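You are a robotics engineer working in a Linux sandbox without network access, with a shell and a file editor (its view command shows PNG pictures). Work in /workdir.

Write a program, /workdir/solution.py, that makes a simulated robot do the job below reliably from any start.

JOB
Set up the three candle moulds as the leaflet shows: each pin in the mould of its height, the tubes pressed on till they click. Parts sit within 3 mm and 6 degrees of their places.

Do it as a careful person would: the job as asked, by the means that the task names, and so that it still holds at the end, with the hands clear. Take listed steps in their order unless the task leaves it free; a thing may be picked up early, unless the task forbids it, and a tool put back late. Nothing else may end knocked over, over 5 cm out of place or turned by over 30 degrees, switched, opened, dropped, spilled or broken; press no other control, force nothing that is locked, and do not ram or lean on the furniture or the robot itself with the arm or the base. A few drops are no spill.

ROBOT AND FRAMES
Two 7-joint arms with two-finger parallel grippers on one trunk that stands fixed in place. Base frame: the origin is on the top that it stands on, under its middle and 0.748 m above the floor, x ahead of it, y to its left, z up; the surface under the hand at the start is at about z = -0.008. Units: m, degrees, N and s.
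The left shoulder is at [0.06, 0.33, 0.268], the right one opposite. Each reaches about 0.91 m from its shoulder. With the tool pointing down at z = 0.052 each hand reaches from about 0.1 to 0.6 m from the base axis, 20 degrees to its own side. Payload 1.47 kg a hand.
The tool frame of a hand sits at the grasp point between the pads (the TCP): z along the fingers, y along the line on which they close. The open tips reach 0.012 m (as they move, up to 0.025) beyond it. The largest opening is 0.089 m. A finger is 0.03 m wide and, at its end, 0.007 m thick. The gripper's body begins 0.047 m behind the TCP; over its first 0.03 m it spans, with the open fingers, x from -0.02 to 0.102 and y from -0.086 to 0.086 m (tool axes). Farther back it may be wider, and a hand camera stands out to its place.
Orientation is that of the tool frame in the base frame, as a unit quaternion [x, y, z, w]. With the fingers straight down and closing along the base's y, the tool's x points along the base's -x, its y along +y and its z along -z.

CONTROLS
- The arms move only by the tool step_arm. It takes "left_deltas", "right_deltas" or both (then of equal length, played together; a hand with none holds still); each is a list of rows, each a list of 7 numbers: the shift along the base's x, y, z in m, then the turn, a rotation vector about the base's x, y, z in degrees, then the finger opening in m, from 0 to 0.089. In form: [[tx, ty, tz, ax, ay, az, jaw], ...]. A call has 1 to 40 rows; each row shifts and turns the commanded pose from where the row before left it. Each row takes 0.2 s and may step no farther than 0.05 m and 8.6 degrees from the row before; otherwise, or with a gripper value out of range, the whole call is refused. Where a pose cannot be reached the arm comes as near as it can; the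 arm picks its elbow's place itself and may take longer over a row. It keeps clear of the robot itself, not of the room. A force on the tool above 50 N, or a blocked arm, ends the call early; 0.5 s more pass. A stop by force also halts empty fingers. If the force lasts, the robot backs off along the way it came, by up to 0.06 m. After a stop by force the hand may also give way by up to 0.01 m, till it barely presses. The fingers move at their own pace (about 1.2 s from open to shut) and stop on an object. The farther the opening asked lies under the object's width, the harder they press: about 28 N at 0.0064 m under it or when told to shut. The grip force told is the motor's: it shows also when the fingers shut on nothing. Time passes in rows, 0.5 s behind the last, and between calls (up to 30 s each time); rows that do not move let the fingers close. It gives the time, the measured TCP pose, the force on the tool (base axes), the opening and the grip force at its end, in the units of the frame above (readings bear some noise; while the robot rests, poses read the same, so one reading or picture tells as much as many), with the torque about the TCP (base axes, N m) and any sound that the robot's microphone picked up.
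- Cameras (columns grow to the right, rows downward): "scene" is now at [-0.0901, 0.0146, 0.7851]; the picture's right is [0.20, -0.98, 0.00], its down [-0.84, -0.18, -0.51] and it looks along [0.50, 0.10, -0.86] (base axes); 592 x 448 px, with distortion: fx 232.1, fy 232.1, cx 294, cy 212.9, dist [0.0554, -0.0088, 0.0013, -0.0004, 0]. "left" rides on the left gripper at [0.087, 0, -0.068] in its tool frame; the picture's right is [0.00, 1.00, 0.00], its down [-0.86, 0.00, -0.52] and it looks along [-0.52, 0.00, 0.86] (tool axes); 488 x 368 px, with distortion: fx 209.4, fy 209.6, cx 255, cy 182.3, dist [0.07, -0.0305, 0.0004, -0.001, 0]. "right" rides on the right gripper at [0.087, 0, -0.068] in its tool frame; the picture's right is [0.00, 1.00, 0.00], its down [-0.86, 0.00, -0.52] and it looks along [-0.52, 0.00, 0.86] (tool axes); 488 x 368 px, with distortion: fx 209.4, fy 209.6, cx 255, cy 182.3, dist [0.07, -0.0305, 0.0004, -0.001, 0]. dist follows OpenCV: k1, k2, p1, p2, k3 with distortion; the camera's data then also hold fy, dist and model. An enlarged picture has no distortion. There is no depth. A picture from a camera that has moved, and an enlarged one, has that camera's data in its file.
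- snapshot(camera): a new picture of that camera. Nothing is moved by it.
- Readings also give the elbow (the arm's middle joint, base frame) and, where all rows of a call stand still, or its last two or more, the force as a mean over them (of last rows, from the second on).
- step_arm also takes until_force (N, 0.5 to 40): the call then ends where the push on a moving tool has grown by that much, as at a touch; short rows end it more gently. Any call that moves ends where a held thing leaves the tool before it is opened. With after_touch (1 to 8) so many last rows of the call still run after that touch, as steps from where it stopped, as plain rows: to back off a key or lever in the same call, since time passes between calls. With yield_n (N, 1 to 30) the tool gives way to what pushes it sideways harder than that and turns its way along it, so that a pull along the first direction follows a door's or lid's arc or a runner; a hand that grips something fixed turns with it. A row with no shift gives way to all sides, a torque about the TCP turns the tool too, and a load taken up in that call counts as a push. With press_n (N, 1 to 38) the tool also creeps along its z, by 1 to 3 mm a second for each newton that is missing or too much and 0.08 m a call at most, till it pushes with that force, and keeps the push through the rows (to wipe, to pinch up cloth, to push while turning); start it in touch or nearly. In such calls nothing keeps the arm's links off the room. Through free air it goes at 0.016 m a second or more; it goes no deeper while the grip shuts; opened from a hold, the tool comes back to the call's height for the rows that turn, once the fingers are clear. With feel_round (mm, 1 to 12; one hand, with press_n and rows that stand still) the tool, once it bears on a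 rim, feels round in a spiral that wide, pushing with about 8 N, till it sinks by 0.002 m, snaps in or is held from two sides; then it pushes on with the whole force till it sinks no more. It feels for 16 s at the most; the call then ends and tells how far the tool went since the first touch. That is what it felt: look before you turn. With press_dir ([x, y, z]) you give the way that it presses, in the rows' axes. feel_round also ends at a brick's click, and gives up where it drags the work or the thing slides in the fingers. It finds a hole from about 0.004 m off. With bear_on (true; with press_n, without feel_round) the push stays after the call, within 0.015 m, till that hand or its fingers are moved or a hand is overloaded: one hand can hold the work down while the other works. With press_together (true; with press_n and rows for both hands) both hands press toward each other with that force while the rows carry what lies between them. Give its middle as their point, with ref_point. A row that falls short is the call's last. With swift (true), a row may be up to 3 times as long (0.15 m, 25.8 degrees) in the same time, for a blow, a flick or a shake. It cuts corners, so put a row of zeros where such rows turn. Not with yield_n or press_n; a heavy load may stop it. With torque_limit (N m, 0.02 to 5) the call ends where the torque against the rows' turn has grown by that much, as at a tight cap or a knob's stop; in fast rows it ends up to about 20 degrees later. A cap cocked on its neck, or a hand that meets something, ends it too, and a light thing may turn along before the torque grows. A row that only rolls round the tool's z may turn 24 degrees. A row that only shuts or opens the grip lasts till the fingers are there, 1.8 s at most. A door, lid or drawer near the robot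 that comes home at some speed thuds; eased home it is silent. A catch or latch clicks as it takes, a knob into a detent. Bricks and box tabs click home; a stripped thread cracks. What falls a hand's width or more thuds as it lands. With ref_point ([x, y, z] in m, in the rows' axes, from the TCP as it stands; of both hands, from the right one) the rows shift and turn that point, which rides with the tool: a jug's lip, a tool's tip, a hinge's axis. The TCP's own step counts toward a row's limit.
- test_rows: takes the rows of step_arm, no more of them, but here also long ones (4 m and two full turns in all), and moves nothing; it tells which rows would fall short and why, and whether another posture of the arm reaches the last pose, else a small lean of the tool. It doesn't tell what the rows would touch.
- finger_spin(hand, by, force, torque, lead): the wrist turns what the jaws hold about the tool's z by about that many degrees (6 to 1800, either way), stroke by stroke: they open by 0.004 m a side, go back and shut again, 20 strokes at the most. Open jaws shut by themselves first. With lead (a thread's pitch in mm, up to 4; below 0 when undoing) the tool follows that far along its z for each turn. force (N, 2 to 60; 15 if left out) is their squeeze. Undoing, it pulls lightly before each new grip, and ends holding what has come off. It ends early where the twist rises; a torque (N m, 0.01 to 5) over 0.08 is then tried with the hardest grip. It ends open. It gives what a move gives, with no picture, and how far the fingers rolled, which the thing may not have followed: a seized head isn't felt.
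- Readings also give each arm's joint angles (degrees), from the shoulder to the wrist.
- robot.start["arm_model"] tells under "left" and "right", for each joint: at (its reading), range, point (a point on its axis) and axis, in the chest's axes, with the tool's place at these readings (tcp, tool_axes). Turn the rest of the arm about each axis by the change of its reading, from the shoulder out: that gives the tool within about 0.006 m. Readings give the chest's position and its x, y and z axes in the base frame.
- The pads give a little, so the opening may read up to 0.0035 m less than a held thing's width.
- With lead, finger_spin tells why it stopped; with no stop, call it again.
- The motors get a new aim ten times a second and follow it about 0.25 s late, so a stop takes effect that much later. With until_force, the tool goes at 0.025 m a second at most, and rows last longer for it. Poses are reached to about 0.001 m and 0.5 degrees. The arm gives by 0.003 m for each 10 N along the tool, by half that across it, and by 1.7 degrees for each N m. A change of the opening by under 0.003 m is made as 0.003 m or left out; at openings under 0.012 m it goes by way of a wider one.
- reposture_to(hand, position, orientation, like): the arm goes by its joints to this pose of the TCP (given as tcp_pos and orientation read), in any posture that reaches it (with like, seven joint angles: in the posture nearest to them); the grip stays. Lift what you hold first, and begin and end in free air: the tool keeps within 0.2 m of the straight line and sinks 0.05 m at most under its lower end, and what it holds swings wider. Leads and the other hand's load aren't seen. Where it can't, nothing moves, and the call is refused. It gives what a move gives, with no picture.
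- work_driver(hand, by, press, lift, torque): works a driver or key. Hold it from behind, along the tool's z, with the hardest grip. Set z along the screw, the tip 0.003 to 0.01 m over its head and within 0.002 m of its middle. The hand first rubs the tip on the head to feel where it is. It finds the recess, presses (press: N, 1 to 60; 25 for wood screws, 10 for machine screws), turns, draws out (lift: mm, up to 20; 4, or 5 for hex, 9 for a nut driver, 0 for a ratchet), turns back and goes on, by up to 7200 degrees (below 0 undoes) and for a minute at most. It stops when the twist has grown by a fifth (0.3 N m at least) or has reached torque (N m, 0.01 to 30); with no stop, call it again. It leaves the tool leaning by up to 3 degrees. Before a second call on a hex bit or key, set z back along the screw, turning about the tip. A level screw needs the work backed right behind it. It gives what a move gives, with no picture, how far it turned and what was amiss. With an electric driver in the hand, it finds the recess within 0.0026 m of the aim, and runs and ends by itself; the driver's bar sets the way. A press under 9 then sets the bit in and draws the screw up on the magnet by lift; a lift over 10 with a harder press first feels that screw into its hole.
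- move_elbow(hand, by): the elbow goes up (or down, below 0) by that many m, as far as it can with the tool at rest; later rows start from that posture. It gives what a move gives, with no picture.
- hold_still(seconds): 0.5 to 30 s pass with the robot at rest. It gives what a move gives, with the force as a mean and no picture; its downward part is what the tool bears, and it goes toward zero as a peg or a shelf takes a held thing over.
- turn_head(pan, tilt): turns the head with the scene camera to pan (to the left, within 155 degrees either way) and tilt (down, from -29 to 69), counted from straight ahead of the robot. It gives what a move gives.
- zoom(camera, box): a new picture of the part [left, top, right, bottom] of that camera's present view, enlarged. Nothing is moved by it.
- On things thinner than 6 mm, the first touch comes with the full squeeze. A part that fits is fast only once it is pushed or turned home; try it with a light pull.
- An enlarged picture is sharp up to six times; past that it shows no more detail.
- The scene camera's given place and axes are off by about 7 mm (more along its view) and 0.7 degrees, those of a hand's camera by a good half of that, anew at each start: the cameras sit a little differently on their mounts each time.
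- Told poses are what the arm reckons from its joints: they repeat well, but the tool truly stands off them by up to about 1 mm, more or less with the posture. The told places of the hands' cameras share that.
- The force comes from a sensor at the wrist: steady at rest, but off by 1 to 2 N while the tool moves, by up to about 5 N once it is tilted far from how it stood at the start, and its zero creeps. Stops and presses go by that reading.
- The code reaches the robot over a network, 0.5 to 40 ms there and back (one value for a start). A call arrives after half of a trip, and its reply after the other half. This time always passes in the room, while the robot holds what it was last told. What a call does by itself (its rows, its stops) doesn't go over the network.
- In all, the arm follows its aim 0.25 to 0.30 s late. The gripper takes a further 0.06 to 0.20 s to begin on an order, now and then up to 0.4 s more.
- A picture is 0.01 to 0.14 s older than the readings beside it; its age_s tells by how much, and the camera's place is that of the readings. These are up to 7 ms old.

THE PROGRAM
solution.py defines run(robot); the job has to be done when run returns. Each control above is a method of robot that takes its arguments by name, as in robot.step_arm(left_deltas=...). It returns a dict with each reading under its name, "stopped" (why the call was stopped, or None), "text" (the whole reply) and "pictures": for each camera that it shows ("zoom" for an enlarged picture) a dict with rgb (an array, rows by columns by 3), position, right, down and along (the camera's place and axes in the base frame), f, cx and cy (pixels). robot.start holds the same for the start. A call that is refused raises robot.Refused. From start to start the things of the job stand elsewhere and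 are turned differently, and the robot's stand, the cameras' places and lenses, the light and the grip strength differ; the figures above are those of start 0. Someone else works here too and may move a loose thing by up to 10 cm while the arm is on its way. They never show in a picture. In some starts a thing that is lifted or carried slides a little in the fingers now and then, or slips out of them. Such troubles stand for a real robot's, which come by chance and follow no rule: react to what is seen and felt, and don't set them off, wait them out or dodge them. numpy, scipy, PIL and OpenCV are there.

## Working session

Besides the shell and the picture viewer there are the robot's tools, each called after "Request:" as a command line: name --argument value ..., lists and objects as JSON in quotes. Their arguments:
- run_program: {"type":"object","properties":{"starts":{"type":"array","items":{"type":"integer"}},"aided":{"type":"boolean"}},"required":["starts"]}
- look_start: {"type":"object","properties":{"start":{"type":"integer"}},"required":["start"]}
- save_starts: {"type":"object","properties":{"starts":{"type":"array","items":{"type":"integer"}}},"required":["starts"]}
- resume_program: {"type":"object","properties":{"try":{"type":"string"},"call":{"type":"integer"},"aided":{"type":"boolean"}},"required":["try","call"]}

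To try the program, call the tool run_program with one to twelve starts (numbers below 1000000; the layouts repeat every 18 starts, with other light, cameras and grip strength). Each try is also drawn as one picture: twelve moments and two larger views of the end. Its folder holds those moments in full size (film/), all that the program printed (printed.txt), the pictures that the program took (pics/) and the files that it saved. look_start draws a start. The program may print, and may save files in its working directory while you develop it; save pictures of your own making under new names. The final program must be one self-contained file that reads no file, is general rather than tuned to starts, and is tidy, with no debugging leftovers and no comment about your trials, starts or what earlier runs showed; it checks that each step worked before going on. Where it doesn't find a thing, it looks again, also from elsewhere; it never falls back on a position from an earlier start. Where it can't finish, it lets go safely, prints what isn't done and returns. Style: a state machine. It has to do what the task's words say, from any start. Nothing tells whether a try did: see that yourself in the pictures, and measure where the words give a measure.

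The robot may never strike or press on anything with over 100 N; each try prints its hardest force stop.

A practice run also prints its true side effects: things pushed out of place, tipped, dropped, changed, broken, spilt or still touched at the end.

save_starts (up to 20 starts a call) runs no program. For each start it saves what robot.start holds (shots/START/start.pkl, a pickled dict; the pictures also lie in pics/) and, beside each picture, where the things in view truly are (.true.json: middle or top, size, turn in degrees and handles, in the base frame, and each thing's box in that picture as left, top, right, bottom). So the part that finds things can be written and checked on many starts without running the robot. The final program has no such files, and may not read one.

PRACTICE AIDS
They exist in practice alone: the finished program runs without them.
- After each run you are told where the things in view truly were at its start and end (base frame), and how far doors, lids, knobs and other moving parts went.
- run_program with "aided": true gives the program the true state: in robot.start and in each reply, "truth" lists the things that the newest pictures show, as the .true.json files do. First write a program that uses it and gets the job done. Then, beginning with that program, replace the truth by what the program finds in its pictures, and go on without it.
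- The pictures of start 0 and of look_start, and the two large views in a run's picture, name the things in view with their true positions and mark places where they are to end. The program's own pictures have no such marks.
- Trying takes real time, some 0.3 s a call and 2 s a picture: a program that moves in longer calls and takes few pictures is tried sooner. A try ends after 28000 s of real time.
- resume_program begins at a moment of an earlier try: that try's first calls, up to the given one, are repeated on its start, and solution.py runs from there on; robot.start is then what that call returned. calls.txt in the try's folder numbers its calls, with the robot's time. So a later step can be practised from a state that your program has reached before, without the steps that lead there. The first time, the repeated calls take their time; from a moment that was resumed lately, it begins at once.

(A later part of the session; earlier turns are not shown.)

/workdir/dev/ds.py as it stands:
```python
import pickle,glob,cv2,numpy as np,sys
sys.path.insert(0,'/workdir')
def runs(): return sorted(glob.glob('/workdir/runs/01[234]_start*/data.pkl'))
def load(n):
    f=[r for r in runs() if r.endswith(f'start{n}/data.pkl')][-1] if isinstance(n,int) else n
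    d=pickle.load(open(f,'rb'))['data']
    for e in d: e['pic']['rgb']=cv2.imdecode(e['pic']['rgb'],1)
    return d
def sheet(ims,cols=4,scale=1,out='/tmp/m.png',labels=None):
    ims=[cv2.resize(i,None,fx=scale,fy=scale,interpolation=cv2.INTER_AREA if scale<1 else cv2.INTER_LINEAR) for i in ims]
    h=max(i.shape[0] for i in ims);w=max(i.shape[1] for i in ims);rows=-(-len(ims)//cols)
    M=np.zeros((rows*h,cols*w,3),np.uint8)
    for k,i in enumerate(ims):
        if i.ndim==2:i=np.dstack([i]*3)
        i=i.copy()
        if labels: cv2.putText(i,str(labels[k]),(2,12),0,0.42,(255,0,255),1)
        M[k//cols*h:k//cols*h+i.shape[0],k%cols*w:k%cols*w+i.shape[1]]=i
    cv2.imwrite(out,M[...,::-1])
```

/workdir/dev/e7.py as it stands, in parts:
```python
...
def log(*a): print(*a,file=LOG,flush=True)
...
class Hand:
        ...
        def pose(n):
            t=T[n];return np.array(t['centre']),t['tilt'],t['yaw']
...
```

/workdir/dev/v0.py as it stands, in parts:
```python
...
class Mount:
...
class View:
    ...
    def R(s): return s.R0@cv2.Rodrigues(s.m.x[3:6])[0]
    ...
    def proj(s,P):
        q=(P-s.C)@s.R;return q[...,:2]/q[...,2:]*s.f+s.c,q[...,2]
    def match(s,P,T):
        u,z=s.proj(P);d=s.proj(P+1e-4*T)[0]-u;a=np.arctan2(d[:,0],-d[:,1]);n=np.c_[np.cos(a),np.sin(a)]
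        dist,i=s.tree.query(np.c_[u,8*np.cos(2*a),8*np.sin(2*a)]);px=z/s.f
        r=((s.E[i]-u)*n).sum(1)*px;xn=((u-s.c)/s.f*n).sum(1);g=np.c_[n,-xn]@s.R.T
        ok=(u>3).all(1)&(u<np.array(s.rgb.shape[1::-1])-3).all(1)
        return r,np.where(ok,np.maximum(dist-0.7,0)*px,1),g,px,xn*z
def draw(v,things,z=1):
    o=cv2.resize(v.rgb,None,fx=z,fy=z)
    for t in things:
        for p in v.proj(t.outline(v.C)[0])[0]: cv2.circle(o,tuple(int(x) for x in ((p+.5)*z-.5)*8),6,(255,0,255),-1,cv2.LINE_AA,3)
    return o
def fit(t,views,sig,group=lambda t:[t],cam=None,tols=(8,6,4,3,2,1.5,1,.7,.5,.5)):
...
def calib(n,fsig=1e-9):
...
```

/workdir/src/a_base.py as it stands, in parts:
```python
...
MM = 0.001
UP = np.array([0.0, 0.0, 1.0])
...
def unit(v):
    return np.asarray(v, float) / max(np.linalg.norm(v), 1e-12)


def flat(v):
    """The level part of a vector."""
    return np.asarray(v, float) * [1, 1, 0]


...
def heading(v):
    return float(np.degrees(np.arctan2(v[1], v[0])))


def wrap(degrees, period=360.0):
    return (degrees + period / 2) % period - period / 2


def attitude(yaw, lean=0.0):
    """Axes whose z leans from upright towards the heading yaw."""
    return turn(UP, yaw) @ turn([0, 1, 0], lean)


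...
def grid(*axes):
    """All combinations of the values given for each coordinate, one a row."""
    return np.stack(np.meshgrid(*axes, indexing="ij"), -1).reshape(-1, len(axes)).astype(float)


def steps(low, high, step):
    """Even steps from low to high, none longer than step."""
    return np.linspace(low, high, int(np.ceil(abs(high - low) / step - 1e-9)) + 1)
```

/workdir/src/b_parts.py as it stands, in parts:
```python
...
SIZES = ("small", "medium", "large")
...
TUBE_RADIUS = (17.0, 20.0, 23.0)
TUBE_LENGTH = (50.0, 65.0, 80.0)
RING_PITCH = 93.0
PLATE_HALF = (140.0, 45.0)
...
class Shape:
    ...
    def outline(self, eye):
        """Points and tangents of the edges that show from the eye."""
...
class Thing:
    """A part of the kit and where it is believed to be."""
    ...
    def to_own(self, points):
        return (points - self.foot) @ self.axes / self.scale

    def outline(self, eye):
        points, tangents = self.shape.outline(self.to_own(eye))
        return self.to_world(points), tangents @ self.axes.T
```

```bash
cd /workdir && sed -i 's/RING_PITCH = 93.0/RING_PITCH = 92.0/' src/b_parts.py && cat >> dev/v0.py <<'E'
STARTS=(37,38,39,40,41,42,43,44,45,46,47,50,53)
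NAME={'plug':'%s mould plug','tube':'%s mould tube','cap':'%s centring cap','pin':'%s wick pin'}
def name(k,i): return NAME[k]%(('short','medium','long') if k=='pin' else SIZES)[i]
def tip(w): return 0.012+np.sqrt(0.055**2-(w/2-0.009)**2)-0.042039
def tool(v): 
    Rc=np.array([[0,1,0],[-0.8564,0,-0.5165],[-0.5165,0,0.8564]]).T;R=v.R0@Rc.T;return v.C0-R@[.087,0,-.068],R
E
cat > /tmp/a.py <<'E'
exec(open('dev/v0.py').read())
C={};A=[]
for n in STARTS:
    d,M,o=calib(n);C[n]={h:(M[h].x,o[h][0].foot,o[h][0].scale,o[h][4]['size'][0]/.28) for h in M}
    print(n,[(o[h][2],round(o[h][3],4)) for h in M])
    for e in d:
        h=e['hand'];R=Rotation.from_quat(e['reading'][h+'_orientation']).as_matrix();p=e['pic']
        A.append(np.r_[(p['position']-np.array(e['reading'][h+'_tcp_pos']))@R*1000,np.array(p['along'])@R,np.array(p['right'])@R])
pickle.dump(C,open('/tmp/cal.pkl','wb'))
np.set_printoptions(precision=4);print(np.mean(A,0),np.std(A,0))
E
python3 /tmp/a.py; cp /tmp/cal.pkl dev/cal.pkl
cat > /tmp/b.py <<'E'
exec(open('dev/v0.py').read())
C=pickle.load(open('dev/cal.pkl','rb'));ims=[]
for n in STARTS:
    d=load(n);M={}
    for h in C[n]: M[h]=Mount();M[h].x=C[n][h][0]
    line=''
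    for k,i in (('plug',0),('plug',2),('tube',1),('cap',2)):
        vs=[View(e,M[e['hand']]) for e in d if e['tag'] in('pre '+name(k,i),'high '+name(k,i))]
        if len(vs)<2: continue
        t=vs[-1].e['truth'][name(k,i)];h=vs[0].e['hand'];s=C[n][h][3];f=np.array([*t['centre'][:2],t['foot_top_z'][0]])
        th=fit(Thing(k,i,f,attitude(t['yaw']),s),vs,[.01,.01,.01,1e-9,1e-9,.1 if k=='cap' else 1e-9,.02],tols=(2,1.5,1,.7,.5,.4,.3))
        line+=f' {k}{i} {(th.foot-f)/MM} z{(th.foot[2]-C[n][h][1][2])/MM/s+10:.1f} s{100*(th.scale/s-1):.1f}'
        if n==41: ims.append(draw(vs[-1],[th],1.5)[:,100:-100])
    print(n,line)
sheet(ims[1:],3)
E
python3 /tmp/b.py
```

```text
37 [(array([ 0.52,  0.03, -0.26]), np.float64(0.9957)), (array([0.23, 0.03, 0.09]), np.float64(0.9939))]
38 [(array([ 0.38, -0.22,  0.41]), np.float64(0.9985)), (array([0.32, 0.52, 0.35]), np.float64(1.0057))]
39 [(array([-0.61,  0.52, -0.78]), np.float64(1.0005)), (array([-1.25,  0.13, -0.05]), np.float64(0.996))]
40 [(array([0.07, 0.15, 1.18]), np.float64(0.9997)), (array([ 0.1 , -0.16,  0.03]), np.float64(0.9947))]
41 [(array([-0.14,  0.24,  0.32]), np.float64(0.9959)), (array([-0.1 ,  0.24, -0.61]), np.float64(0.9962))]
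42 [(array([-0.04, -0.5 ,  0.21]), np.float64(0.9947)), (array([ 0.06, -0.56, -0.93]), np.float64(0.9931))]
43 [(array([ 0.12, -0.08,  0.92]), np.float64(0.9997)), (array([-0.03,  0.21,  0.01]), np.float64(0.9997))]
44 [(array([ 0.09, -0.01,  0.54]), np.float64(0.999)), (array([-0.17, -0.08, -1.04]), np.float64(0.9911))]
45 [(array([-0.06, -0.02,  0.5 ]), np.float64(0.9892)), (array([ 0.76,  0.17, -0.32]), np.float64(1.0013))]
46 [(array([-0.65, -0.27,  0.85]), np.float64(0.999)), (array([-0.43, -0.4 ,  0.53]), np.float64(1.0005))]
47 [(array([-0.07,  0.27,  0.95]), np.float64(1.0014)), (array([-0.48, -0.36, -1.37]), np.float64(1.0113))]
50 [(array([-1.04,  1.14,  2.12]), np.float64(0.9977)), (array([-0.48,  0.47, -0.52]), np.float64(0.9958))]
53 [(array([0.46, 0.38, 0.71]), np.float64(0.9974)), (array([ 0.2 ,  0.5 , -0.63]), np.float64(0.9939))]
[ 87.2291  -1.1868 -68.6569  -0.5171   0.0002   0.8559   0.0005   1.       0.0001] [0.3409 0.5233 0.25   0.0009 0.0011 0.0005 0.0013 0.     0.001 ]
37  plug0 [ 0.13 -0.28  0.52] z4.8 s-2.1 plug2 [-0.4  -0.51  0.62] z4.9 s-2.0 tube1 [ 0.05 -0.27  0.49] z4.4 s-0.9 cap2 [0.22 0.09 0.87] z4.8 s-1.9
38  plug0 [-0.49 -0.41 -0.16] z3.5 s-1.4 plug2 [-0.13 -0.24  1.21] z4.9 s-1.6 tube1 [0.19 1.98 3.07] z6.9 s-0.7 cap2 [0.41 0.54 1.4 ] z5.2 s-0.9
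39  plug0 [ 0.14  0.28 -1.4 ] z3.4 s-1.0 plug2 [ 0.35 -0.26  1.01] z5.9 s-1.8 tube1 [-0.71  0.36  1.65] z4.8 s-1.2 cap2 [ 0.   -0.73 -1.24] z1.8 s-0.2
40  plug0 [0.1  0.42 1.08] z4.2 s-1.8 plug2 [-0.3   0.03  1.71] z4.8 s-1.8 tube1 [ 0.31 -0.04  0.23] z4.5 s-1.0 cap2 [-0.03 -0.21 -0.94] z3.2 s-1.3
41  plug0 [-0.06 -0.95  2.42] z5.7 s-2.5 plug2 [ 0.24 -0.13 -0.05] z3.4 s-1.0 tube1 [-0.34 -0.16 -0.15] z4.2 s-0.8 cap2 [ 0.19 -0.48 -0.89] z3.5 s-0.8
42  plug0 [ 0.35 -0.3   0.6 ] z4.3 s-1.9 plug2 [ 0.28 -0.71  1.71] z5.4 s-2.3 tube1 [ 0.5  -0.72 -2.27] z3.6 s-0.4 cap2 [ 0.22 -0.92 -3.  ] z2.9 s-0.7
43  plug0 [-0.1   0.12  0.27] z3.4 s-0.9 plug2 [-0.45 -0.5   2.91] z6.1 s-1.9 tube1 [0.06 1.43 1.92] z6.0 s-1.3 cap2 [0.82 0.51 0.75] z4.8 s-1.5
44  plug0 [-0.24  0.26  1.43] z4.9 s-2.0 plug2 [-0.36  0.16  1.39] z4.9 s-1.7 tube1 [-0.47 -0.04 -0.65] z4.4 s-0.5 cap2 [ 0.21 -0.36 -2.24] z2.8 s-1.2
45  plug0 [-0.32 -2.24  3.86] z7.4 s-3.9 plug2 [ 0.46 -0.47  1.03] z4.6 s-2.3 tube1 [ 0.55 -0.11  0.46] z4.8 s-0.4 cap2 [ 0.34 -0.35 -0.6 ] z3.8 s-0.6
46  plug0 [-0.31 -0.67  1.82] z4.7 s-1.9 plug2 [ 0.37 -0.77  2.04] z4.9 s-1.7 tube1 [ 0.08 -0.26  1.52] z4.7 s-0.5 cap2 [ 0.44 -0.37  0.69] z3.9 s-0.7
47  plug0 [ 0.39 -1.28  2.49] z5.4 s-2.4 plug2 [-0.05 -0.34  1.16] z4.1 s-1.3 tube1 [-0.8   0.92  2.09] z7.3 s-0.7 cap2 [-0.45  0.65  0.54] z5.8 s-0.5
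50  plug0 [-0.94 -1.36  4.24] z6.3 s-2.5 plug2 [-0.64 -1.58  4.08] z6.1 s-2.3 tube1 [-0.29  0.39 -0.9 ] z3.7 s-0.4 cap2 [ 0.3  -0.08 -0.89] z3.7 s-1.1
53  plug0 [-0.22 -0.04  0.68] z4.0 s-1.6 plug2 [-0.39 -0.09  1.95] z5.2 s-1.8 tube1 [-0.28  0.09 -0.84] z3.8 s-0.7 cap2 [ 0.41 -0.81 -1.73] z2.9 s-1.0
```

View /tmp/m.png

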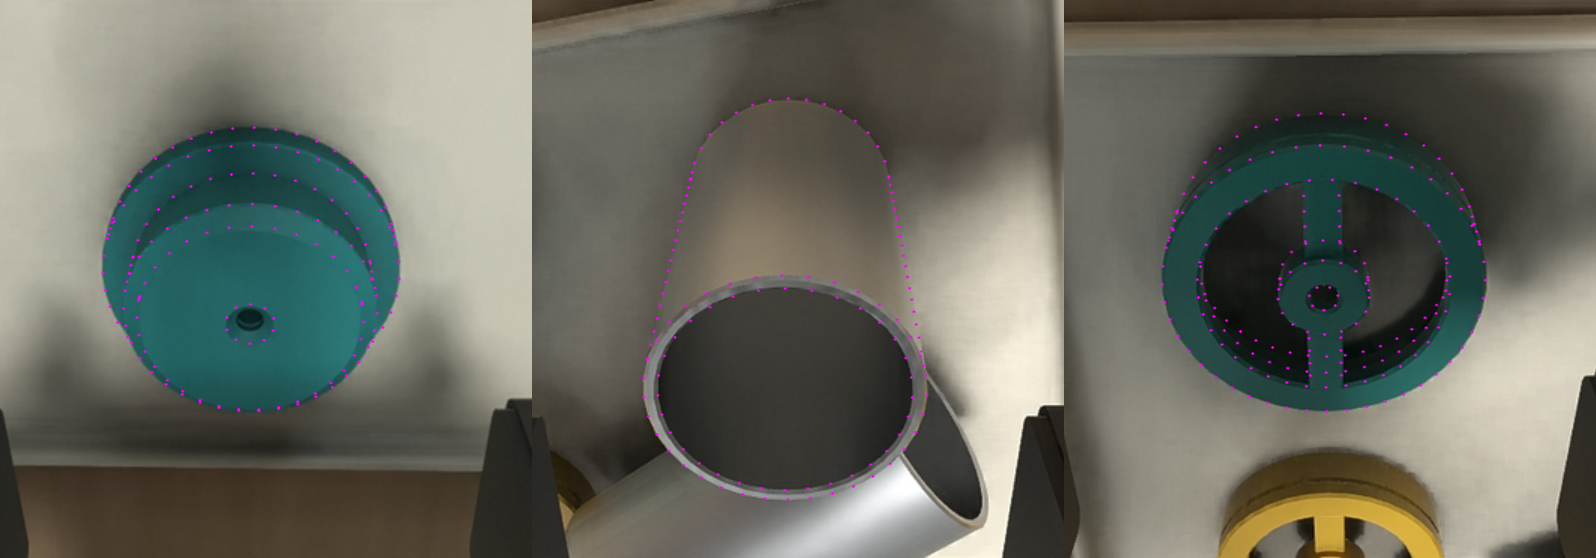

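```bash
cd /workdir && cat > /tmp/b.py <<'E'
exec(open('dev/v0.py').read())
C=pickle.load(open('dev/cal.pkl','rb'))
for n in STARTS[:3]:
    d=load(n)
    for h in('left','right'):
        A=[(e['pic']['position']-np.array(e['reading'][h+'_tcp_pos']))@Rotation.from_quat(e['reading'][h+'_orientation']).as_matrix()*1000 for e in d if e['hand']==h]
        print(n,h,np.mean(A,0),np.std(A,0))
from collections import defaultdict
acc=defaultdict(list);zs=defaultdict(list)
for n in STARTS:
    d=load(n);M={}
    for h in C[n]: M[h]=Mount();M[h].x=C[n][h][0]
    for k,i in [(k,i) for k in('plug','tube','cap') for i in range(3)]+[('ring',1)]:
        if k=='ring':
            vs=[View(e,M['left']) for e in d if e['tag']=='calib' and e['hand']=='left'];h='left';s=C[n][h][3];th=Thing(k,i,C[n][h][1],np.eye(3),s)
        else:
            vs=[View(e,M[e['hand']]) for e in d if e['tag'] in('pre '+name(k,i),'high '+name(k,i))]
            if len(vs)<2 or not any(e['tag']=='grip '+name(k,i) for e in d): continue
            t=vs[-1].e['truth'][name(k,i)];h=vs[0].e['hand'];s=C[n][h][3];f=np.array([*t['centre'][:2],C[n][h][1][2]-.006*s])
            th=Thing(k,i,f,attitude(t['yaw']),s)
        z0=th.foot[2]
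        for v in vs:
            fit(th,[v],[.01,.01,1e-9,1e-9,1e-9,.1 if k=='cap' else 1e-9,1e-9],tols=(2,1.5,1,.7,.5,.5))
            P,T=th.outline(v.C);r,dd,g,px,_=v.match(P,T);o=th.to_own(P)/MM;rad=flat(P-th.foot);rad/=np.linalg.norm(rad,axis=1)[:,None]
            for j in np.where(dd<0.7*MM)[0]:
                R=np.hypot(*o[j,:2]);wall=abs(T[j,2])>.9
                if abs(T[j]@rad[j])>.5: key=(k,'bar',0);gr=g[j]@th.axes[:,1]*np.sign(o[j,1])
                else: key=(k,str(round(R-TUBE_RADIUS[i],1)) if R>8 else 'abs%.1f'%R,-1 if wall else round(o[j,2]/TUBE_LENGTH[i]) if k=='tube' else round(o[j,2],1));gr=g[j]@rad[j]
                acc[key].append((gr,g[j,2],r[j]/MM,i,s))
for key in sorted(acc):
    a=np.array(acc[key]);x=np.linalg.solve(a[:,:2].T@a[:,:2]+np.eye(2)*.3,a[:,:2].T@a[:,2]);print(key,len(a),x,round(np.std(a[:,2]-a[:,:2]@x),2))
E
python3 /tmp/b.py
```

```text
37 left [ 87.12  -1.61 -68.67] [0.18 0.2  0.18]
37 right [ 87.3   -0.48 -68.57] [0.16 0.23 0.18]
38 left [ 88.51  -1.59 -67.89] [0.18 0.2  0.2 ]
38 right [ 87.32  -0.6  -68.6 ] [0.1  0.22 0.15]
39 left [ 87.12  -1.51 -68.74] [0.15 0.16 0.19]
39 right [ 87.29  -0.56 -68.63] [0.15 0.18 0.15]
('cap', '-2.0', np.float64(8.0)) 393 [-0.2  -0.02] 0.42
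('cap', '-2.0', np.float64(12.0)) 745 [-0.37  0.12] 0.27
('cap', '0.8', np.float64(0.0)) 85 [-0.11  0.8 ] 0.36
('cap', '3.8', -1) 230 [-0.12  0.  ] 0.23
('cap', '3.8', np.float64(0.0)) 280 [-0.19  0.18] 0.31
('cap', '3.8', np.float64(12.0)) 1139 [-0.16 -0.4 ] 0.22
('cap', 'abs2.4', np.float64(14.0)) 176 [ 0.01 -0.32] 0.19
('cap', 'abs7.5', -1) 99 [-0.04  0.  ] 0.17
('cap', 'abs7.5', np.float64(8.0)) 81 [-0.09  0.67] 0.24
('cap', 'abs7.5', np.float64(14.0)) 325 [-0.08 -0.12] 0.27
('cap', 'bar', 0) 382 [ 0.3  -0.16] 0.16
('plug', '-2.0', -1) 391 [-0.41 -0.  ] 0.22
('plug', '-2.0', np.float64(8.0)) 1034 [-0.24 -0.1 ] 0.18
('plug', '-2.0', np.float64(18.5)) 1981 [-0.27 -0.3 ] 0.2
('plug', '-4.5', -1) 143 [-0.71 -0.  ] 0.11
('plug', '-4.5', np.float64(21.0)) 1242 [-0.54  0.85] 0.43
('plug', '3.0', -1) 455 [-0.11  0.  ] 0.11
('plug', '3.0', np.float64(1.0)) 1381 [-0.09  0.11] 0.09
('plug', '3.0', np.float64(8.0)) 2160 [-0.14 -1.37] 0.18
('plug', 'abs4.0', np.float64(21.0)) 505 [-0.34  0.41] 0.2
('ring', '3.7', np.float64(0.0)) 1298 [ 0.05 -0.17] 0.27
('ring', '3.7', np.float64(4.0)) 2793 [-0.32  0.28] 0.16
('ring', '8.0', -1) 499 [ 0. -0.] 0.17
('ring', '8.0', np.float64(0.0)) 797 [-0.18  0.68] 0.21
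('ring', '8.0', np.float64(6.0)) 3271 [ 0.01 -0.49] 0.18
('tube', '-0.0', -1) 336 [-0.08 -0.  ] 0.18
('tube', '-0.0', 0) 189 [-0.07  0.92] 0.26
('tube', '-0.0', 1) 374 [-0.1  -0.25] 0.32
('tube', '-2.0', 0) 119 [0.   0.04] 0.14
('tube', '-2.0', 1) 1029 [ 0.02 -0.05] 0.28
('tube', '0.0', -1) 327 [-0.01 -0.  ] 0.24
('tube', '0.0', 0) 207 [-0.13  0.66] 0.27
('tube', '0.0', 1) 467 [-0.03 -0.2 ] 0.32
```

```bash
cd /workdir && cat > /tmp/b.py <<'E'
exec(open('dev/v0.py').read())
C=pickle.load(open('dev/cal.pkl','rb'))
cols={'plate':(90,90,90),'0':(255,0,0),'1':(255,220,0),'2':(0,200,200),'tube':(255,255,255),'stand':(200,110,40),'table':(0,160,0),'tray':(150,150,255)}
ims=[np.zeros((500,600,3),np.uint8) for _ in range(2)]
class V(View):
    def __init__(s,e,m):
        p=e['pic'];s.e=e;s.rgb=cv2.blur(p['rgb'],(3,3));s.f0=p['f'];s.c=np.array([p['cx'],p['cy']]);s.m=m;s.R0=np.c_[p['right'],p['down'],p['along']];s.C0=np.array(p['position'])
def col(v,P):
    u=v.proj(np.array(P))[0].round().astype(int);ok=(u>0).all(1)&(u<[487,360]).all(1)
    return np.median(v.rgb[u[ok,1],u[ok,0]],0)+8 if ok.sum()>len(P)/2 else None
a=np.linspace(0,6.28,12);circ=np.c_[np.cos(a),np.sin(a),0*a]
for n in STARTS:
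    d=load(n)
    for h in C[n]:
        m=Mount();m.x=C[n][h][0];s=C[n][h][3];S=[]
        for e in d:
            if e['hand']!=h or e['tag'][:4] in('grip','slid'): continue
            v=V(e,m)
            for nm,t in e['truth'].items():
                c=np.array(t['centre']);i=[j for j in range(3) if SIZES[j] in nm]
                if 'foot_top_z' in t: c[2]=t['foot_top_z'][1]
                if 'plate' in nm:
                    S.append(('plate',col(v,c+circ*.036-UP*.006)));S.append(('table',col(v,c+attitude(t['yaw'])[:,1]*.06+circ*.003)))
                    for j in range(3):S.append((str(j),col(v,c+attitude(t['yaw'])[:,0]*(j-1)*.092*s+circ*(TUBE_RADIUS[j]+6)*MM*s)))
                elif 'mould plug' in nm: S.append((str(i[0]),col(v,c+circ*.009)))
                elif 'cap' in nm: S.append((str(i[0]),col(v,c+circ*(TUBE_RADIUS[i[0]]+1)*MM*s-UP*.003)))
                elif 'mould tube' in nm: S.append(('tube',col(v,np.array(t['centre'])+circ*.01)))
                elif 'pin' in nm and 'held' not in e['tag']: c[2]=C[n][h][1][2]+.006;S.append(('stand',col(v,c+circ*.006)))
                elif 'tray' in nm: S.append(('tray',col(v,c+circ*.003)))
        S=[(k,np.log(c)) for k,c in S if c is not None];ref=np.median([c for k,c in S if k=='plate'],0)
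        for k,c in S:
            for im,q in zip(ims,(c,c-ref)): cv2.circle(im,(int(280+160*(q[0]-q[1])),int(130-190*(q[2]-q[1]))),1,cols[k],-1)
for im in ims:
    for g in np.arange(-2,2.1,.5):
        x,y=int(280+160*g),int(130-190*g);c=(60,60,60) if g else (130,130,130);cv2.line(im,(x,0),(x,500),c);cv2.line(im,(0,y),(600,y),c)
sheet(ims,2)
E
python3 /tmp/b.py
```

```text
(no output)
```

View /tmp/m.png

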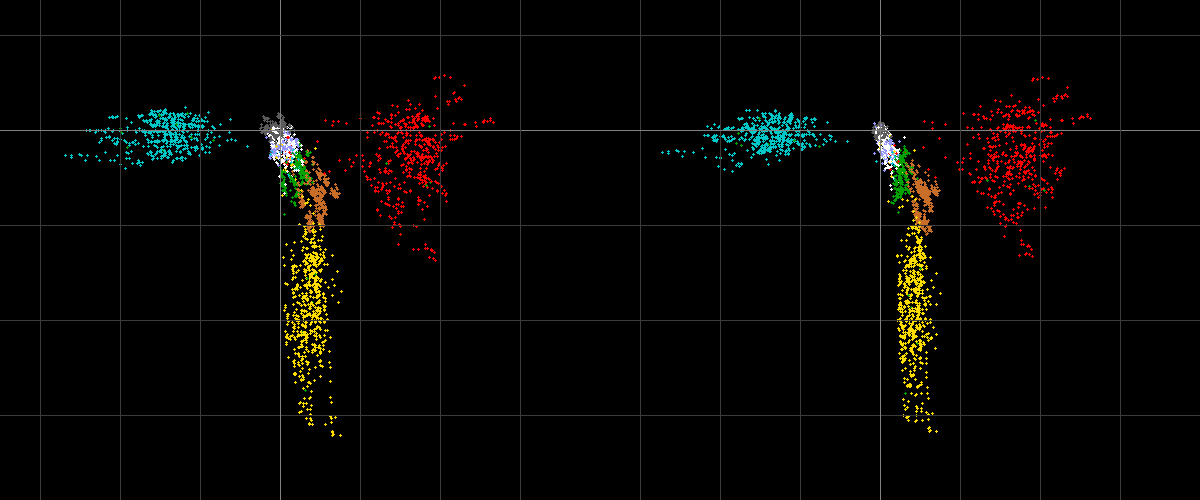

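```bash
cd /workdir && cat > src/b_parts.py <<'E'


# ------------------------------------------------------------------- parts

KINDS = ("plug", "pin", "tube", "cap")
SIZES = ("small", "medium", "large")
RED, YELLOW, TEAL, GREY, BROWN = range(5)

# Proportions of the kit in mm; its scale is measured on the plate.
TUBE_RADIUS = (17.0, 20.0, 23.0)
TUBE_LENGTH = (50.0, 65.0, 80.0)
RING_PITCH = 92.0
PLATE_HALF = (140.0, 45.0)
PLATE_THICKNESS = 10.0


def circle(radius, height, count):
    a = np.linspace(0, 2 * np.pi, count, endpoint=False)
    return np.c_[radius * np.cos(a), radius * np.sin(a), np.full(count, height)]


def straight_edges(bars):
    """Points and tangents along straight edges, each given by its two ends."""
    points, tangents = np.zeros((0, 3)), np.zeros((0, 3))
    for start, end in np.array(bars, float):
        along = np.linspace(start, end, int(np.linalg.norm(end - start) ** 0.6) + 2)[1:-1]
        points = np.vstack([points, along])
        tangents = np.vstack([tangents, np.tile(unit(end - start), (len(along), 1))])
    return points, tangents


class Shape:
    """A turned part, with its foot at the origin and z as its axis. Measures are given in mm.

    solids: (inner radius, outer radius, bottom, top) of the rings that it is made of.
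    rims: (radius, height) of its round edges.
    bars: the ends of its straight edges.
    """

    def __init__(self, colour, solids, rims, bars=()):
        self.solids = np.array(solids, float) * MM
        self.radius, self.height = self.solids[:, 1].max(), self.solids[:, 3].max()
        rounds = np.vstack([circle(radius, z, int(1.6 * radius) + 4) for radius, z in rims])
        points, tangents = straight_edges(bars)
        self.points = np.vstack([rounds, points]) * MM
        self.tangents = np.vstack([np.cross(UP, rounds) / np.hypot(*rounds.T[:2])[:, None], tangents])
        self.walls = np.array([(outer, z) for _, outer, bottom, top in solids if top - bottom > 3.5
                               for z in steps(bottom + 1.5, top - 1.5, 3.5)]) * MM
        self.paint = np.vstack([circle((inner + outer) / 2, z, 6) for inner, outer, bottom, top in solids
                                for z in steps(bottom + 1, top - 1, 20)[1:]]) * MM
        self.colours = np.full(len(self.paint), colour)
        self.hull = np.vstack([circle(outer, z, int(outer) + 3) for _, outer, bottom, top in solids
                               for z in steps(bottom, top, 7)]) * MM

    def outline(self, eye):
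        """Points and tangents of the edges that show from the eye."""
        radius, z = np.tile(self.walls, (2, 1)).T
        spread = np.arccos(np.clip(radius / (np.hypot(eye[0], eye[1]) + 1e-9), 0, 1))
        a = np.arctan2(eye[1], eye[0]) + spread * np.repeat([1, -1], len(self.walls))
        sides = np.c_[radius * np.cos(a), radius * np.sin(a), z][spread > 0.3]
        points = np.vstack([self.points, sides])
        tangents = np.vstack([self.tangents, np.tile(UP, (len(sides), 1))])
        shown = ~self.hides(points, eye, -0.3 * MM)
        return points[shown], tangents[shown]

    def hides(self, points, eye, margin):
        """Which points the part, grown by the margin, hides from the eye."""
        inner, outer, bottom, top = (self.solids + np.array([-1, 1, -1, 1]) * margin).T[:, :, None]
        ray = eye - points + 1e-9
        ends = np.array([bottom - points[:, 2], top - points[:, 2]]) / ray[:, 2]
        enter, leave = np.clip(np.sort(ends, axis=0), 0, 1)
        a, b = (ray[:, :2] ** 2).sum(1), (ray[:, :2] * points[:, :2]).sum(1)
        along = np.array([np.clip(-b / a, enter, leave), enter, leave])
        radii = np.sqrt(np.abs(a * along ** 2 + 2 * b * along + (points[:, :2] ** 2).sum(1)))
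        return ((leave > enter) & (radii[0] < outer) & (radii.max(0) > inner)).any(0)


class PlateShape:
    """The plate with its three rings: origin in the middle of its top, x towards the large ring."""

    def __init__(self):
        corners = np.array([(1, 1, 0), (1, -1, 0), (-1, -1, 0), (-1, 1, 0)]) * [*PLATE_HALF, 0]
        points, tangents = straight_edges([(corners[i - 1], corners[i]) for i in range(4)])
        self.border = points * MM, tangents
        self.seats = np.outer([-1, 0, 1], [RING_PITCH * MM, 0, 0])
        self.rings = [shape_of("ring", size) for size in range(3)]
        self.paint = np.vstack([ring.paint + seat for ring, seat in zip(self.rings, self.seats)])
        self.colours = np.concatenate([ring.colours for ring in self.rings])
        self.hull = grid(*(steps(-half, half, 6) for half in PLATE_HALF), [0]) * MM
        self.radius, self.height = PLATE_HALF[0] * MM, 0.0

    def outline(self, eye):
        edges = [self.border]
        for ring, seat in zip(self.rings, self.seats):
            points, tangents = ring.outline(eye - seat)
            edges.append((points + seat, tangents))
        return [np.vstack(rows) for rows in zip(*edges)]


@functools.lru_cache(maxsize=None)
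def shape_of(kind, size):
    r, length = TUBE_RADIUS[size], TUBE_LENGTH[size]
    if kind == "plug":
        return Shape(size, [(0, r + 2.9, 0, 7), (0, r - 2.3, 7, 18.4), (0, r - 5, 18.4, 21.4)],
                     [(r + 2.9, 1), (r + 2.9, 6.8), (r - 2.3, 8), (r - 2.3, 18.3), (r - 5, 21.4), (3.7, 21.4)])
    if kind == "pin":
        return Shape(GREY, [(0, 2, 0, length + 16)], [(1.2, 0), (1.2, length + 16)])
    if kind == "tube":
        return Shape(GREY, [(r - 2, r, 0, length)], [(r, 0.5), (r - 2, 0), (r, length - 0.5), (r - 2, length)])
    if kind == "cap":
        return Shape(size, [(r + 0.7, r + 3.7, 0, 8), (r - 2.3, r + 3.7, 8, 12), (2.4, 7.4, 8, 14)],
                     [(r + 3.7, 0.2), (r + 0.7, 0), (r + 3.7, 11.7), (r - 2.3, 12), (r - 2.3, 8),
                      (7.4, 13.8), (7.4, 8), (2.4, 14)],
                     [((x * 7, y, 12), (x * (r - 2), y, 12)) for x in (-1, 1) for y in (-3, 3)])
    if kind == "stand":
        return Shape(BROWN, [(0, 11, 0, 16)], [(11, 0), (11, 16)])
    if kind == "ring":
        return Shape(size, [(r + 3.5, r + 8, 0, 4.3), (r + 5.5, r + 8, 4.3, 6)],
                     [(r + 8, 0.4), (r + 8, 5.6), (r + 3.5, 4.3), (r + 3.5, 0)])
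    return PlateShape()


class Thing:
    """A part of the kit at the place where it is believed to be."""

    def __init__(self, kind, size, foot, axes, scale):
        self.kind, self.size, self.scale = kind, size, scale
        self.foot, self.axes = np.array(foot, float), axes
        self.shape = shape_of(kind, size)
        self.score = 0.0

    def __str__(self):
        return f"{SIZES[self.size]} {self.kind}"

    @property
    def key(self):
        return self.kind, self.size

    @property
    def axis(self):
        return self.axes[:, 2]

    @property
    def radius(self):
        return self.shape.radius * self.scale

    @property
    def height(self):
        return self.shape.height * self.scale

    @property
    def middle(self):
        return self.foot + self.axis * self.height / 2

    @property
    def top(self):
        return self.foot + self.axis * self.height

    @property
    def hull(self):
        return self.to_world(self.shape.hull)

    def to_world(self, points):
        return self.foot + self.scale * np.asarray(points) @ self.axes.T

    def to_own(self, points):
        return (points - self.foot) @ self.axes / self.scale

    def moved(self, shift=0.0, rotation=np.eye(3), about=None):
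        """A copy that is turned about a point (its middle if none is given), then shifted."""
        about = self.middle if about is None else about
        other = copy.copy(self)
        other.foot, other.axes = about + rotation @ (self.foot - about) + shift, rotation @ self.axes
        return other

    def outline(self, eye):
        points, tangents = self.shape.outline(self.to_own(eye))
        return self.to_world(points), tangents @ self.axes.T

    def hides(self, points, eye):
        return self.shape.hides(self.to_own(points), self.to_own(eye), 0.3 * MM)
E
cat > src/c_vision.py <<'E'


# ------------------------------------------------------------------ gripper

FULL_OPENING = 0.089


def finger_reach(jaw):
    """How far the fingertips stand out beyond the TCP; their linkage swings on an arc."""
    return np.sqrt(0.055 ** 2 - (jaw / 2 - 0.009) ** 2) - 0.030


def finger_boxes(jaw):
    """Low and high corners, in tool axes, of boxes round the finger on the +y side."""
    boxes = np.array([[[-15, 0, -45], [15, 7, 0]], [[-15, 0, -45], [15, 14, -9]],
                      [[-16, 0, -64], [16, 30, -42]], [[-18, 8, -100], [18, 56, -56]]]) * MM
    return boxes + [0, jaw / 2, finger_reach(jaw)]


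# ------------------------------------------------------------------- seeing

DIRECTIONS = 12
FIXED = 1e-9


def ramp(value, low, high):
    return np.clip((value - low) / (high - low), 0, 1)


def find_edges(rgb):
    """Sub-pixel places and normal angles of a picture's sharp edges."""
    image = rgb.astype(np.float32)
    level = cv2.GaussianBlur(image, (0, 0), 4) + 40
    image = cv2.GaussianBlur(image, (0, 0), 1.1)
    du, dv = (cv2.Sobel(image, -1, *order, scale=1 / 8) / level for order in ((1, 0), (0, 1)))
    straight, diagonal = (du * du - dv * dv).mean(2), (2 * du * dv).mean(2)
    normal, strength = np.arctan2(diagonal, straight) / 2, np.sqrt(np.hypot(straight, diagonal))
    rows, columns = np.indices(strength.shape, dtype=np.float32)
    cos, sin = np.cos(normal), np.sin(normal)
    far_back, back, ahead, far_ahead = (cv2.remap(strength, columns + t * cos, rows + t * sin, cv2.INTER_LINEAR)
                                        for t in (-3, -1, 1, 3))
    grain = max(2.5 * np.percentile(strength, 35), 0.005)
    crest = (strength > back) & (strength >= ahead) & (strength - np.minimum(far_back, far_ahead) > grain)
    _, chain, stats, _ = cv2.connectedComponentsWithStats(crest.astype(np.uint8))
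    crest &= stats[chain, cv2.CC_STAT_AREA] >= 6
    offset = 0.5 * (back - ahead)[crest] / (back + ahead - 2 * strength - 1e-9)[crest]
    return np.c_[columns[crest] + offset * cos[crest], rows[crest] + offset * sin[crest]], normal[crest]


def find_colours(rgb):
    """For each colour of the kit, how well each pixel goes with it (0 to 1)."""
    r, g, b = np.log(cv2.blur(rgb.astype(np.float32), (3, 3)) + 8).transpose(2, 0, 1)
    warm, blue = r - g, b - g
    red = ramp(warm + 0.3 * blue, 0.2, 0.4)
    yellow = ramp(-blue, 0.35, 0.55) * (1 - red)
    teal = ramp(-warm, 0.13, 0.28)
    grey = (1 - red) * (1 - teal) * ramp(blue, -0.65, -0.4)
    brown = ramp(warm - 0.5 * blue, 0.15, 0.3) * (1 - red) * ramp(blue, -0.8, -0.6)
    return np.array([red, yellow, teal, grey, brown])


def edge_keys(pixels, normals):
    """Coordinates in which edges are near each other if both their places and their ways are."""
    return np.c_[pixels, 8 * np.cos(2 * normals), 8 * np.sin(2 * normals)]


class View:
    """An enlarged picture of a hand's camera, with its edges and colours."""

    def __init__(self, picture, mount_error, tcp, tool, jaw):
        self.rgb = np.asarray(picture["rgb"])
        self.focal, self.centre = picture["f"], np.array([picture["cx"], picture["cy"]])
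        self.told_eye = np.array(picture["position"])
        self.told_axes = Rotation.from_matrix(np.c_[picture["right"], picture["down"], picture["along"]]).as_matrix()
        self.correct(mount_error)
        self.free = np.zeros(self.rgb.shape[:2], np.uint8)
        self.free[3:-3, 3:-3] = 1
        for (low, high), side in itertools.product(finger_boxes(jaw), (1, -1)):
            corners = tcp + grid(*zip(low - 0.7 * MM, high + 0.7 * MM)) * [1, side, 1] @ tool.T
            cv2.fillConvexPoly(self.free, cv2.convexHull(self.project(corners)[0].round().astype(np.int32)), 0)
        self.edges, self.normals = find_edges(self.rgb)
        self.tree = cKDTree(edge_keys(self.edges, self.normals))
        self.colours = find_colours(self.rgb)

    def correct(self, mount_error):
        """Allows for the camera's shift and turn on its mount, given in its own axes."""
        self.eye = self.told_eye + self.told_axes @ mount_error[:3]
        self.axes = self.told_axes @ cv2.Rodrigues(mount_error[3:])[0]

    @functools.cached_property
    def distances(self):
        """For each direction, the pixels from every point to the next edge that runs that way."""
        maps = []
        rows, columns = self.cells(self.edges)
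        for index in range(DIRECTIONS):
            near = np.abs(wrap(np.degrees(self.normals) - 180 * index / DIRECTIONS, 180)) < 18
            blank = np.ones_like(self.free)
            blank[rows[near], columns[near]] = 0
            maps.append(cv2.distanceTransform(blank, cv2.DIST_L2, 3))
        return np.array(maps)

    def project(self, points):
        """The pixels of points, and the size of a pixel at their distance."""
        local = (points - self.eye) @ self.axes
        pixel = np.maximum(local[..., 2], 0.01) / self.focal
        return local[..., :2] / pixel[..., None] + self.centre, pixel

    def cells(self, pixels):
        height, width = self.free.shape
        whole = (pixels + 0.5).astype(int)
        return np.clip(whole[..., 1], 0, height - 1), np.clip(whole[..., 0], 0, width - 1)

    def shows(self, points):
        return self.free[self.cells(self.project(points)[0])] > 0

    def unhidden(self, points, others):
        clear = np.ones(len(points), bool)
        for other in others:
            clear &= ~other.hides(points, self.eye)
        return clear

    def trace(self, points, tangents):
        """Pixels, normal angles and pixel sizes of points on edges."""
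        pixels, size = self.project(points)
        way = self.project(points + 0.1 * MM * tangents)[0] - pixels
        return pixels, np.arctan2(way[:, 0], -way[:, 1]), size

    def match(self, points, tangents, tolerance):
        """Pairs points on edges with the picture's edges.

        Gives how well each one is met (0 to 1), how far its edge lies off across
        its way (m), and the direction in space that this is measured along.
        """
        pixels, normals, size = self.trace(points, tangents)
        distance, index = self.tree.query(edge_keys(pixels, normals))
        across = np.c_[np.cos(normals), np.sin(normals)]
        offset = ((np.vstack([self.edges, self.centre])[index] - pixels) * across).sum(1) * size
        slope = np.c_[across, -((pixels - self.centre) * across).sum(1) / self.focal] @ self.axes.T
        return np.exp(-(np.maximum(distance - 0.7, 0) / np.maximum(tolerance / size, 1.3)) ** 2), offset, slope

    def visible_outline(self, thing, others):
        points, tangents = thing.outline(self.eye)
        seen = self.shows(points) & self.unhidden(points, others)
        return points[seen], tangents[seen]

    def scan(self, thing, shifts, tolerance, others):
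        """Sums and counts of edge and colour agreement for the thing at each of the shifts."""
        origin, size = self.project(thing.middle)
        offsets = (self.project(thing.middle + shifts)[0] - origin)[:, None]
        points, tangents = thing.outline(self.eye)
        chosen = np.flatnonzero(self.unhidden(points, others))[::1 + len(points) // 90]
        pixels, normals, _ = self.trace(points[chosen], tangents[chosen])
        ways = np.round(normals / np.pi * DIRECTIONS).astype(int) % DIRECTIONS
        edge_cells = self.cells(pixels + offsets)
        paint_cells = self.cells(self.project(thing.to_world(thing.shape.paint))[0] + offsets)
        edges = np.maximum(1 - (self.distances[(ways, *edge_cells)] / max(tolerance / size, 2)) ** 2, 0)
        paint = self.colours[(thing.shape.colours, *paint_cells)]
        edge_free, paint_free = self.free[edge_cells], self.free[paint_cells]
        return np.array([(edges * edge_free).sum(1), edge_free.sum(1), (paint * paint_free).sum(1), paint_free.sum(1)])


def rating(edges, edge_count, paint, paint_count):
    """How well a thing is seen (0 to 1), from sums and counts of edge and colour agreement."""
    return edges / (edge_count + 8) * ramp((paint + 1) / (paint_count + 1), 0.15, 0.7)


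def rate(thing, views, others=()):
    totals = np.zeros(4)
    for view in views:
        met = view.match(*view.visible_outline(thing, others), 0.7 * MM)[0]
        paint = thing.to_world(thing.shape.paint)
        seen = view.shows(paint) & view.unhidden(paint, others)
        painted = view.colours[(thing.shape.colours, *view.cells(view.project(paint)[0]))][seen]
        totals += met.sum(), len(met), painted.sum(), len(painted)
    return float(rating(*totals))


def freedom(shift, tilt, scale=FIXED, axes=np.eye(3)):
    """How firmly a fit holds to its first guess: spreads in mm and degrees along the axes, and of the scale."""
    firmness = np.eye(7) / scale ** 2
    firmness[:3, :3] = axes / np.square(np.multiply(shift, MM)) @ axes.T
    firmness[3:6, 3:6] = axes / np.square(np.radians(tilt)) @ axes.T
    return firmness


def fit(thing, views, firmness, reach, others=(), pivot=None, mount_error=None):
    """The thing, moved till its outline lies on the edges that are within reach.

    With a mount error, that is fitted as well, in place.
    """
    prior = np.diag(np.repeat([0, 1 / 0.005 ** 2, 1 / 0.01 ** 2], [7, 3, 3]))
    prior[:7, :7] = firmness
    count = 7 if mount_error is None else 13
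    pivot = thing.middle if pivot is None else pivot
    change = np.zeros(13)
    for tolerance in np.geomspace(reach, 0.5 * MM, 7 if mount_error is None else 24):
        normal, pull = prior.copy(), -prior @ change
        for view in views:
            points, tangents = view.visible_outline(thing, others)
            met, offset, slope = view.match(points, tangents, tolerance)
            weight = met / ((0.5 * MM) ** 2 + view.project(points)[1] ** 2 + tolerance ** 2)
            lever = points - pivot
            effect = np.c_[slope, np.cross(lever, slope), (lever * slope).sum(1),
                           -slope @ view.axes, np.cross(slope, points - view.eye) @ view.axes]
            normal += effect.T @ (effect * weight[:, None])
            pull += effect.T @ (offset * weight)
        step = np.linalg.solve(normal[:count, :count], pull[:count])
        change[:count] += step
        thing = thing.moved(step[:3] + step[6] * (thing.foot - pivot), cv2.Rodrigues(step[3:6])[0], pivot)
        thing.scale *= 1 + step[6]
        pivot = pivot + step[:3]
        if mount_error is not None:
            mount_error += step[7:]
            for view in views:
                view.correct(mount_error)
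    thing.score = rate(thing, views, others)
    return thing


def search(guesses, shifts, views, spacing, firmness, others=(), tries=4):
    """Fits of the most promising of the guesses at the shifts, best first."""
    leads = []
    for guess in guesses:
        totals = sum((view.scan(guess, shifts, 1.1 * spacing, others) for view in views), np.zeros((4, len(shifts))))
        scores = rating(*totals)
        leads.append((scores.max(), guess.moved(shifts[scores.argmax()])))
    tried = []
    for _, lead in sorted(leads, key=lambda pair: -pair[0]):
        ends = lead.hull[::7]
        if all(np.abs(ends - other.hull[::7]).max() > 1.5 * spacing for other in tried):
            tried.append(lead)
        if len(tried) == tries:
            break
    return sorted((fit(lead, views, firmness, spacing, others) for lead in tried), key=lambda thing: -thing.score)


def level_shifts(reach, spacing):
    return grid(steps(-reach, reach, spacing), steps(-reach, reach, spacing), [0])


# --------------------------------------------------------------- searching

TILE = 0.08
RESTING = freedom((20, 20, 4), (6, 6, 30))
UPRIGHT = freedom((20, 20, 2), (FIXED, FIXED, 30))

# The ways in which each kind may lie on a level top, as (heading, lean).
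REST_POSES = {
    "plug": [(0, 0), (0, 180)] + [(yaw, 114) for yaw in range(0, 360, 24)],
    "pin": [(yaw, 90) for yaw in range(0, 180, 6)],
    "tube": [(0, 0)] + [(yaw, 90) for yaw in range(0, 180, 10)],
    "cap": [(yaw, lean) for yaw in range(0, 180, 20) for lean in (0, 90, 180)],
    "stand": [(0, 0)],
    "ring": [(0, 0)],
}


def laid_down(kind, size, scale, spot, axes):
    """A part with its middle over the spot and its lowest point level with it."""
    thing = Thing(kind, size, np.zeros(3), axes, scale)
    return thing.moved(spot - flat(thing.middle) - UP * thing.hull[:, 2].min())


def sweep(kind, size, scale, spots, views, others=(), tries=8):
    """Fits of a part that lies in the tile round any of the spots, best first."""
    poses = [laid_down(kind, size, scale, 0, attitude(*pose)) for pose in REST_POSES[kind]]
    guesses = [pose.moved(spot) for spot in spots for pose in poses]
    firmness = RESTING if kind in KINDS else UPRIGHT
    found = search(guesses, level_shifts(TILE / 2, 4 * MM), views, 4 * MM, firmness, (), tries)
    for thing in found:
        thing.score = rate(thing, views, others)
    return sorted(found, key=lambda thing: -thing.score)


def tiles(centre, reach):
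    return centre + level_shifts(reach - TILE / 2, TILE)


def find_plate(views, centre, scale=None):
    """The plate that best joins two rings of different colours, or None."""
    rings = [ring for size in range(3) for ring in sweep("ring", size, scale or 1.0, tiles(centre, 0.32), views, tries=4)]
    firmness = freedom((20, 20, 1), (FIXED, FIXED, 5), FIXED if scale else 0.05)
    plates = []
    for first, second in itertools.combinations(rings, 2):
        pitch = flat(second.foot - first.foot) / max(second.size - first.size, FIXED)
        measured = np.linalg.norm(pitch) / (RING_PITCH * MM)
        if 0.82 < measured < 1.18:
            middle = flat(first.foot + pitch * (1 - first.size)) + UP * centre[2]
            plates.append(fit(Thing("plate", 0, middle, attitude(heading(pitch)), scale or measured), views, firmness, 5 * MM))
    return max((plate for plate in plates if plate.score > 0.3), key=lambda plate: plate.score, default=None)
E
cat > dev/v1.py <<'E'
import sys,time;sys.path.insert(0,'/workdir/dev')
from ds import *
for _f in ('a_base','b_parts','c_vision'): exec(compile(open(f'/workdir/src/{_f}.py').read(),f'/workdir/src/{_f}.py','exec'))
np.set_printoptions(precision=2,suppress=True,linewidth=200)
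STARTS=(37,38,39,40,41,42,43,44,45,46,47,50,53)
NAME={'plug':'%s mould plug','tube':'%s mould tube','cap':'%s centring cap','pin':'%s wick pin'}
def name(k,i): return NAME[k]%(('short','medium','long') if k=='pin' else SIZES)[i]
CAL=pickle.load(open('/workdir/dev/cal.pkl','rb'))
def mk(e,err=np.zeros(6)):
    h=e['hand'];r=e['reading'];v=View(e['pic'],err[:6],np.array(r[h+'_tcp_pos']),Rotation.from_quat(r[h+'_orientation']).as_matrix(),r[h+'_grip_width']);v.e=e;return v
def views(n,*tags,d=None): return [mk(e,CAL[n][e['hand']][0]) for e in d or load(n) if e['tag'] in tags]
def draw(v,things,z=1,mask=False,edges=False):
    o=v.rgb.copy()
    if edges: o[v.cells(v.edges)]=(0,255,0)
    if mask: o[(cv2.dilate(v.free,np.ones((3,3),np.uint8))>0)&(v.free==0)]=(0,255,255)
    o=cv2.resize(o,None,fx=z,fy=z)
    for t in things:
        for p in v.project(t.outline(v.eye)[0])[0]: cv2.circle(o,tuple(int(x) for x in ((p+.5)*z-.5)*8),6,(255,0,255),-1,cv2.LINE_AA,3)
    return o
E
cat > /tmp/b.py <<'E'
exec(open('dev/v1.py').read())
ims=[]
for n,tag in ((41,'held long wick pin'),(45,'held medium mould plug'),(44,'held large centring cap'),(47,'held medium mould tube'),(50,'held small mould plug'),(41,'pre medium wick pin')):
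    v=views(n,tag)[0];th=[]
    if 'pre' in tag:
        t=v.e['truth']['medium wick pin'];s=CAL[n]['left'][3]
        th=[fit(Thing('stand',0,[*t['centre'][:2],CAL[n]['left'][1][2]-.006*s],np.eye(3),s),[v],freedom((5,5,FIXED),(FIXED,)*3),2*MM),Thing('pin',1,[*t['centre'][:2],t['foot_top_z'][0]],np.eye(3),s)];print(th[0].foot*1000,t,s)
    ims.append(draw(v,th,1,True))
sheet(ims,3)
E
python3 /tmp/b.py
```

```text
[309.4  455.72  -2.38] {'name': 'medium wick pin', 'centre': [0.31, 0.456, 0.041], 'size': [0.004, 0.004, 0.087], 'yaw': -91.0, 'tilt': 0, 'foot_top_z': [-0.003, 0.084]} 1.075
```

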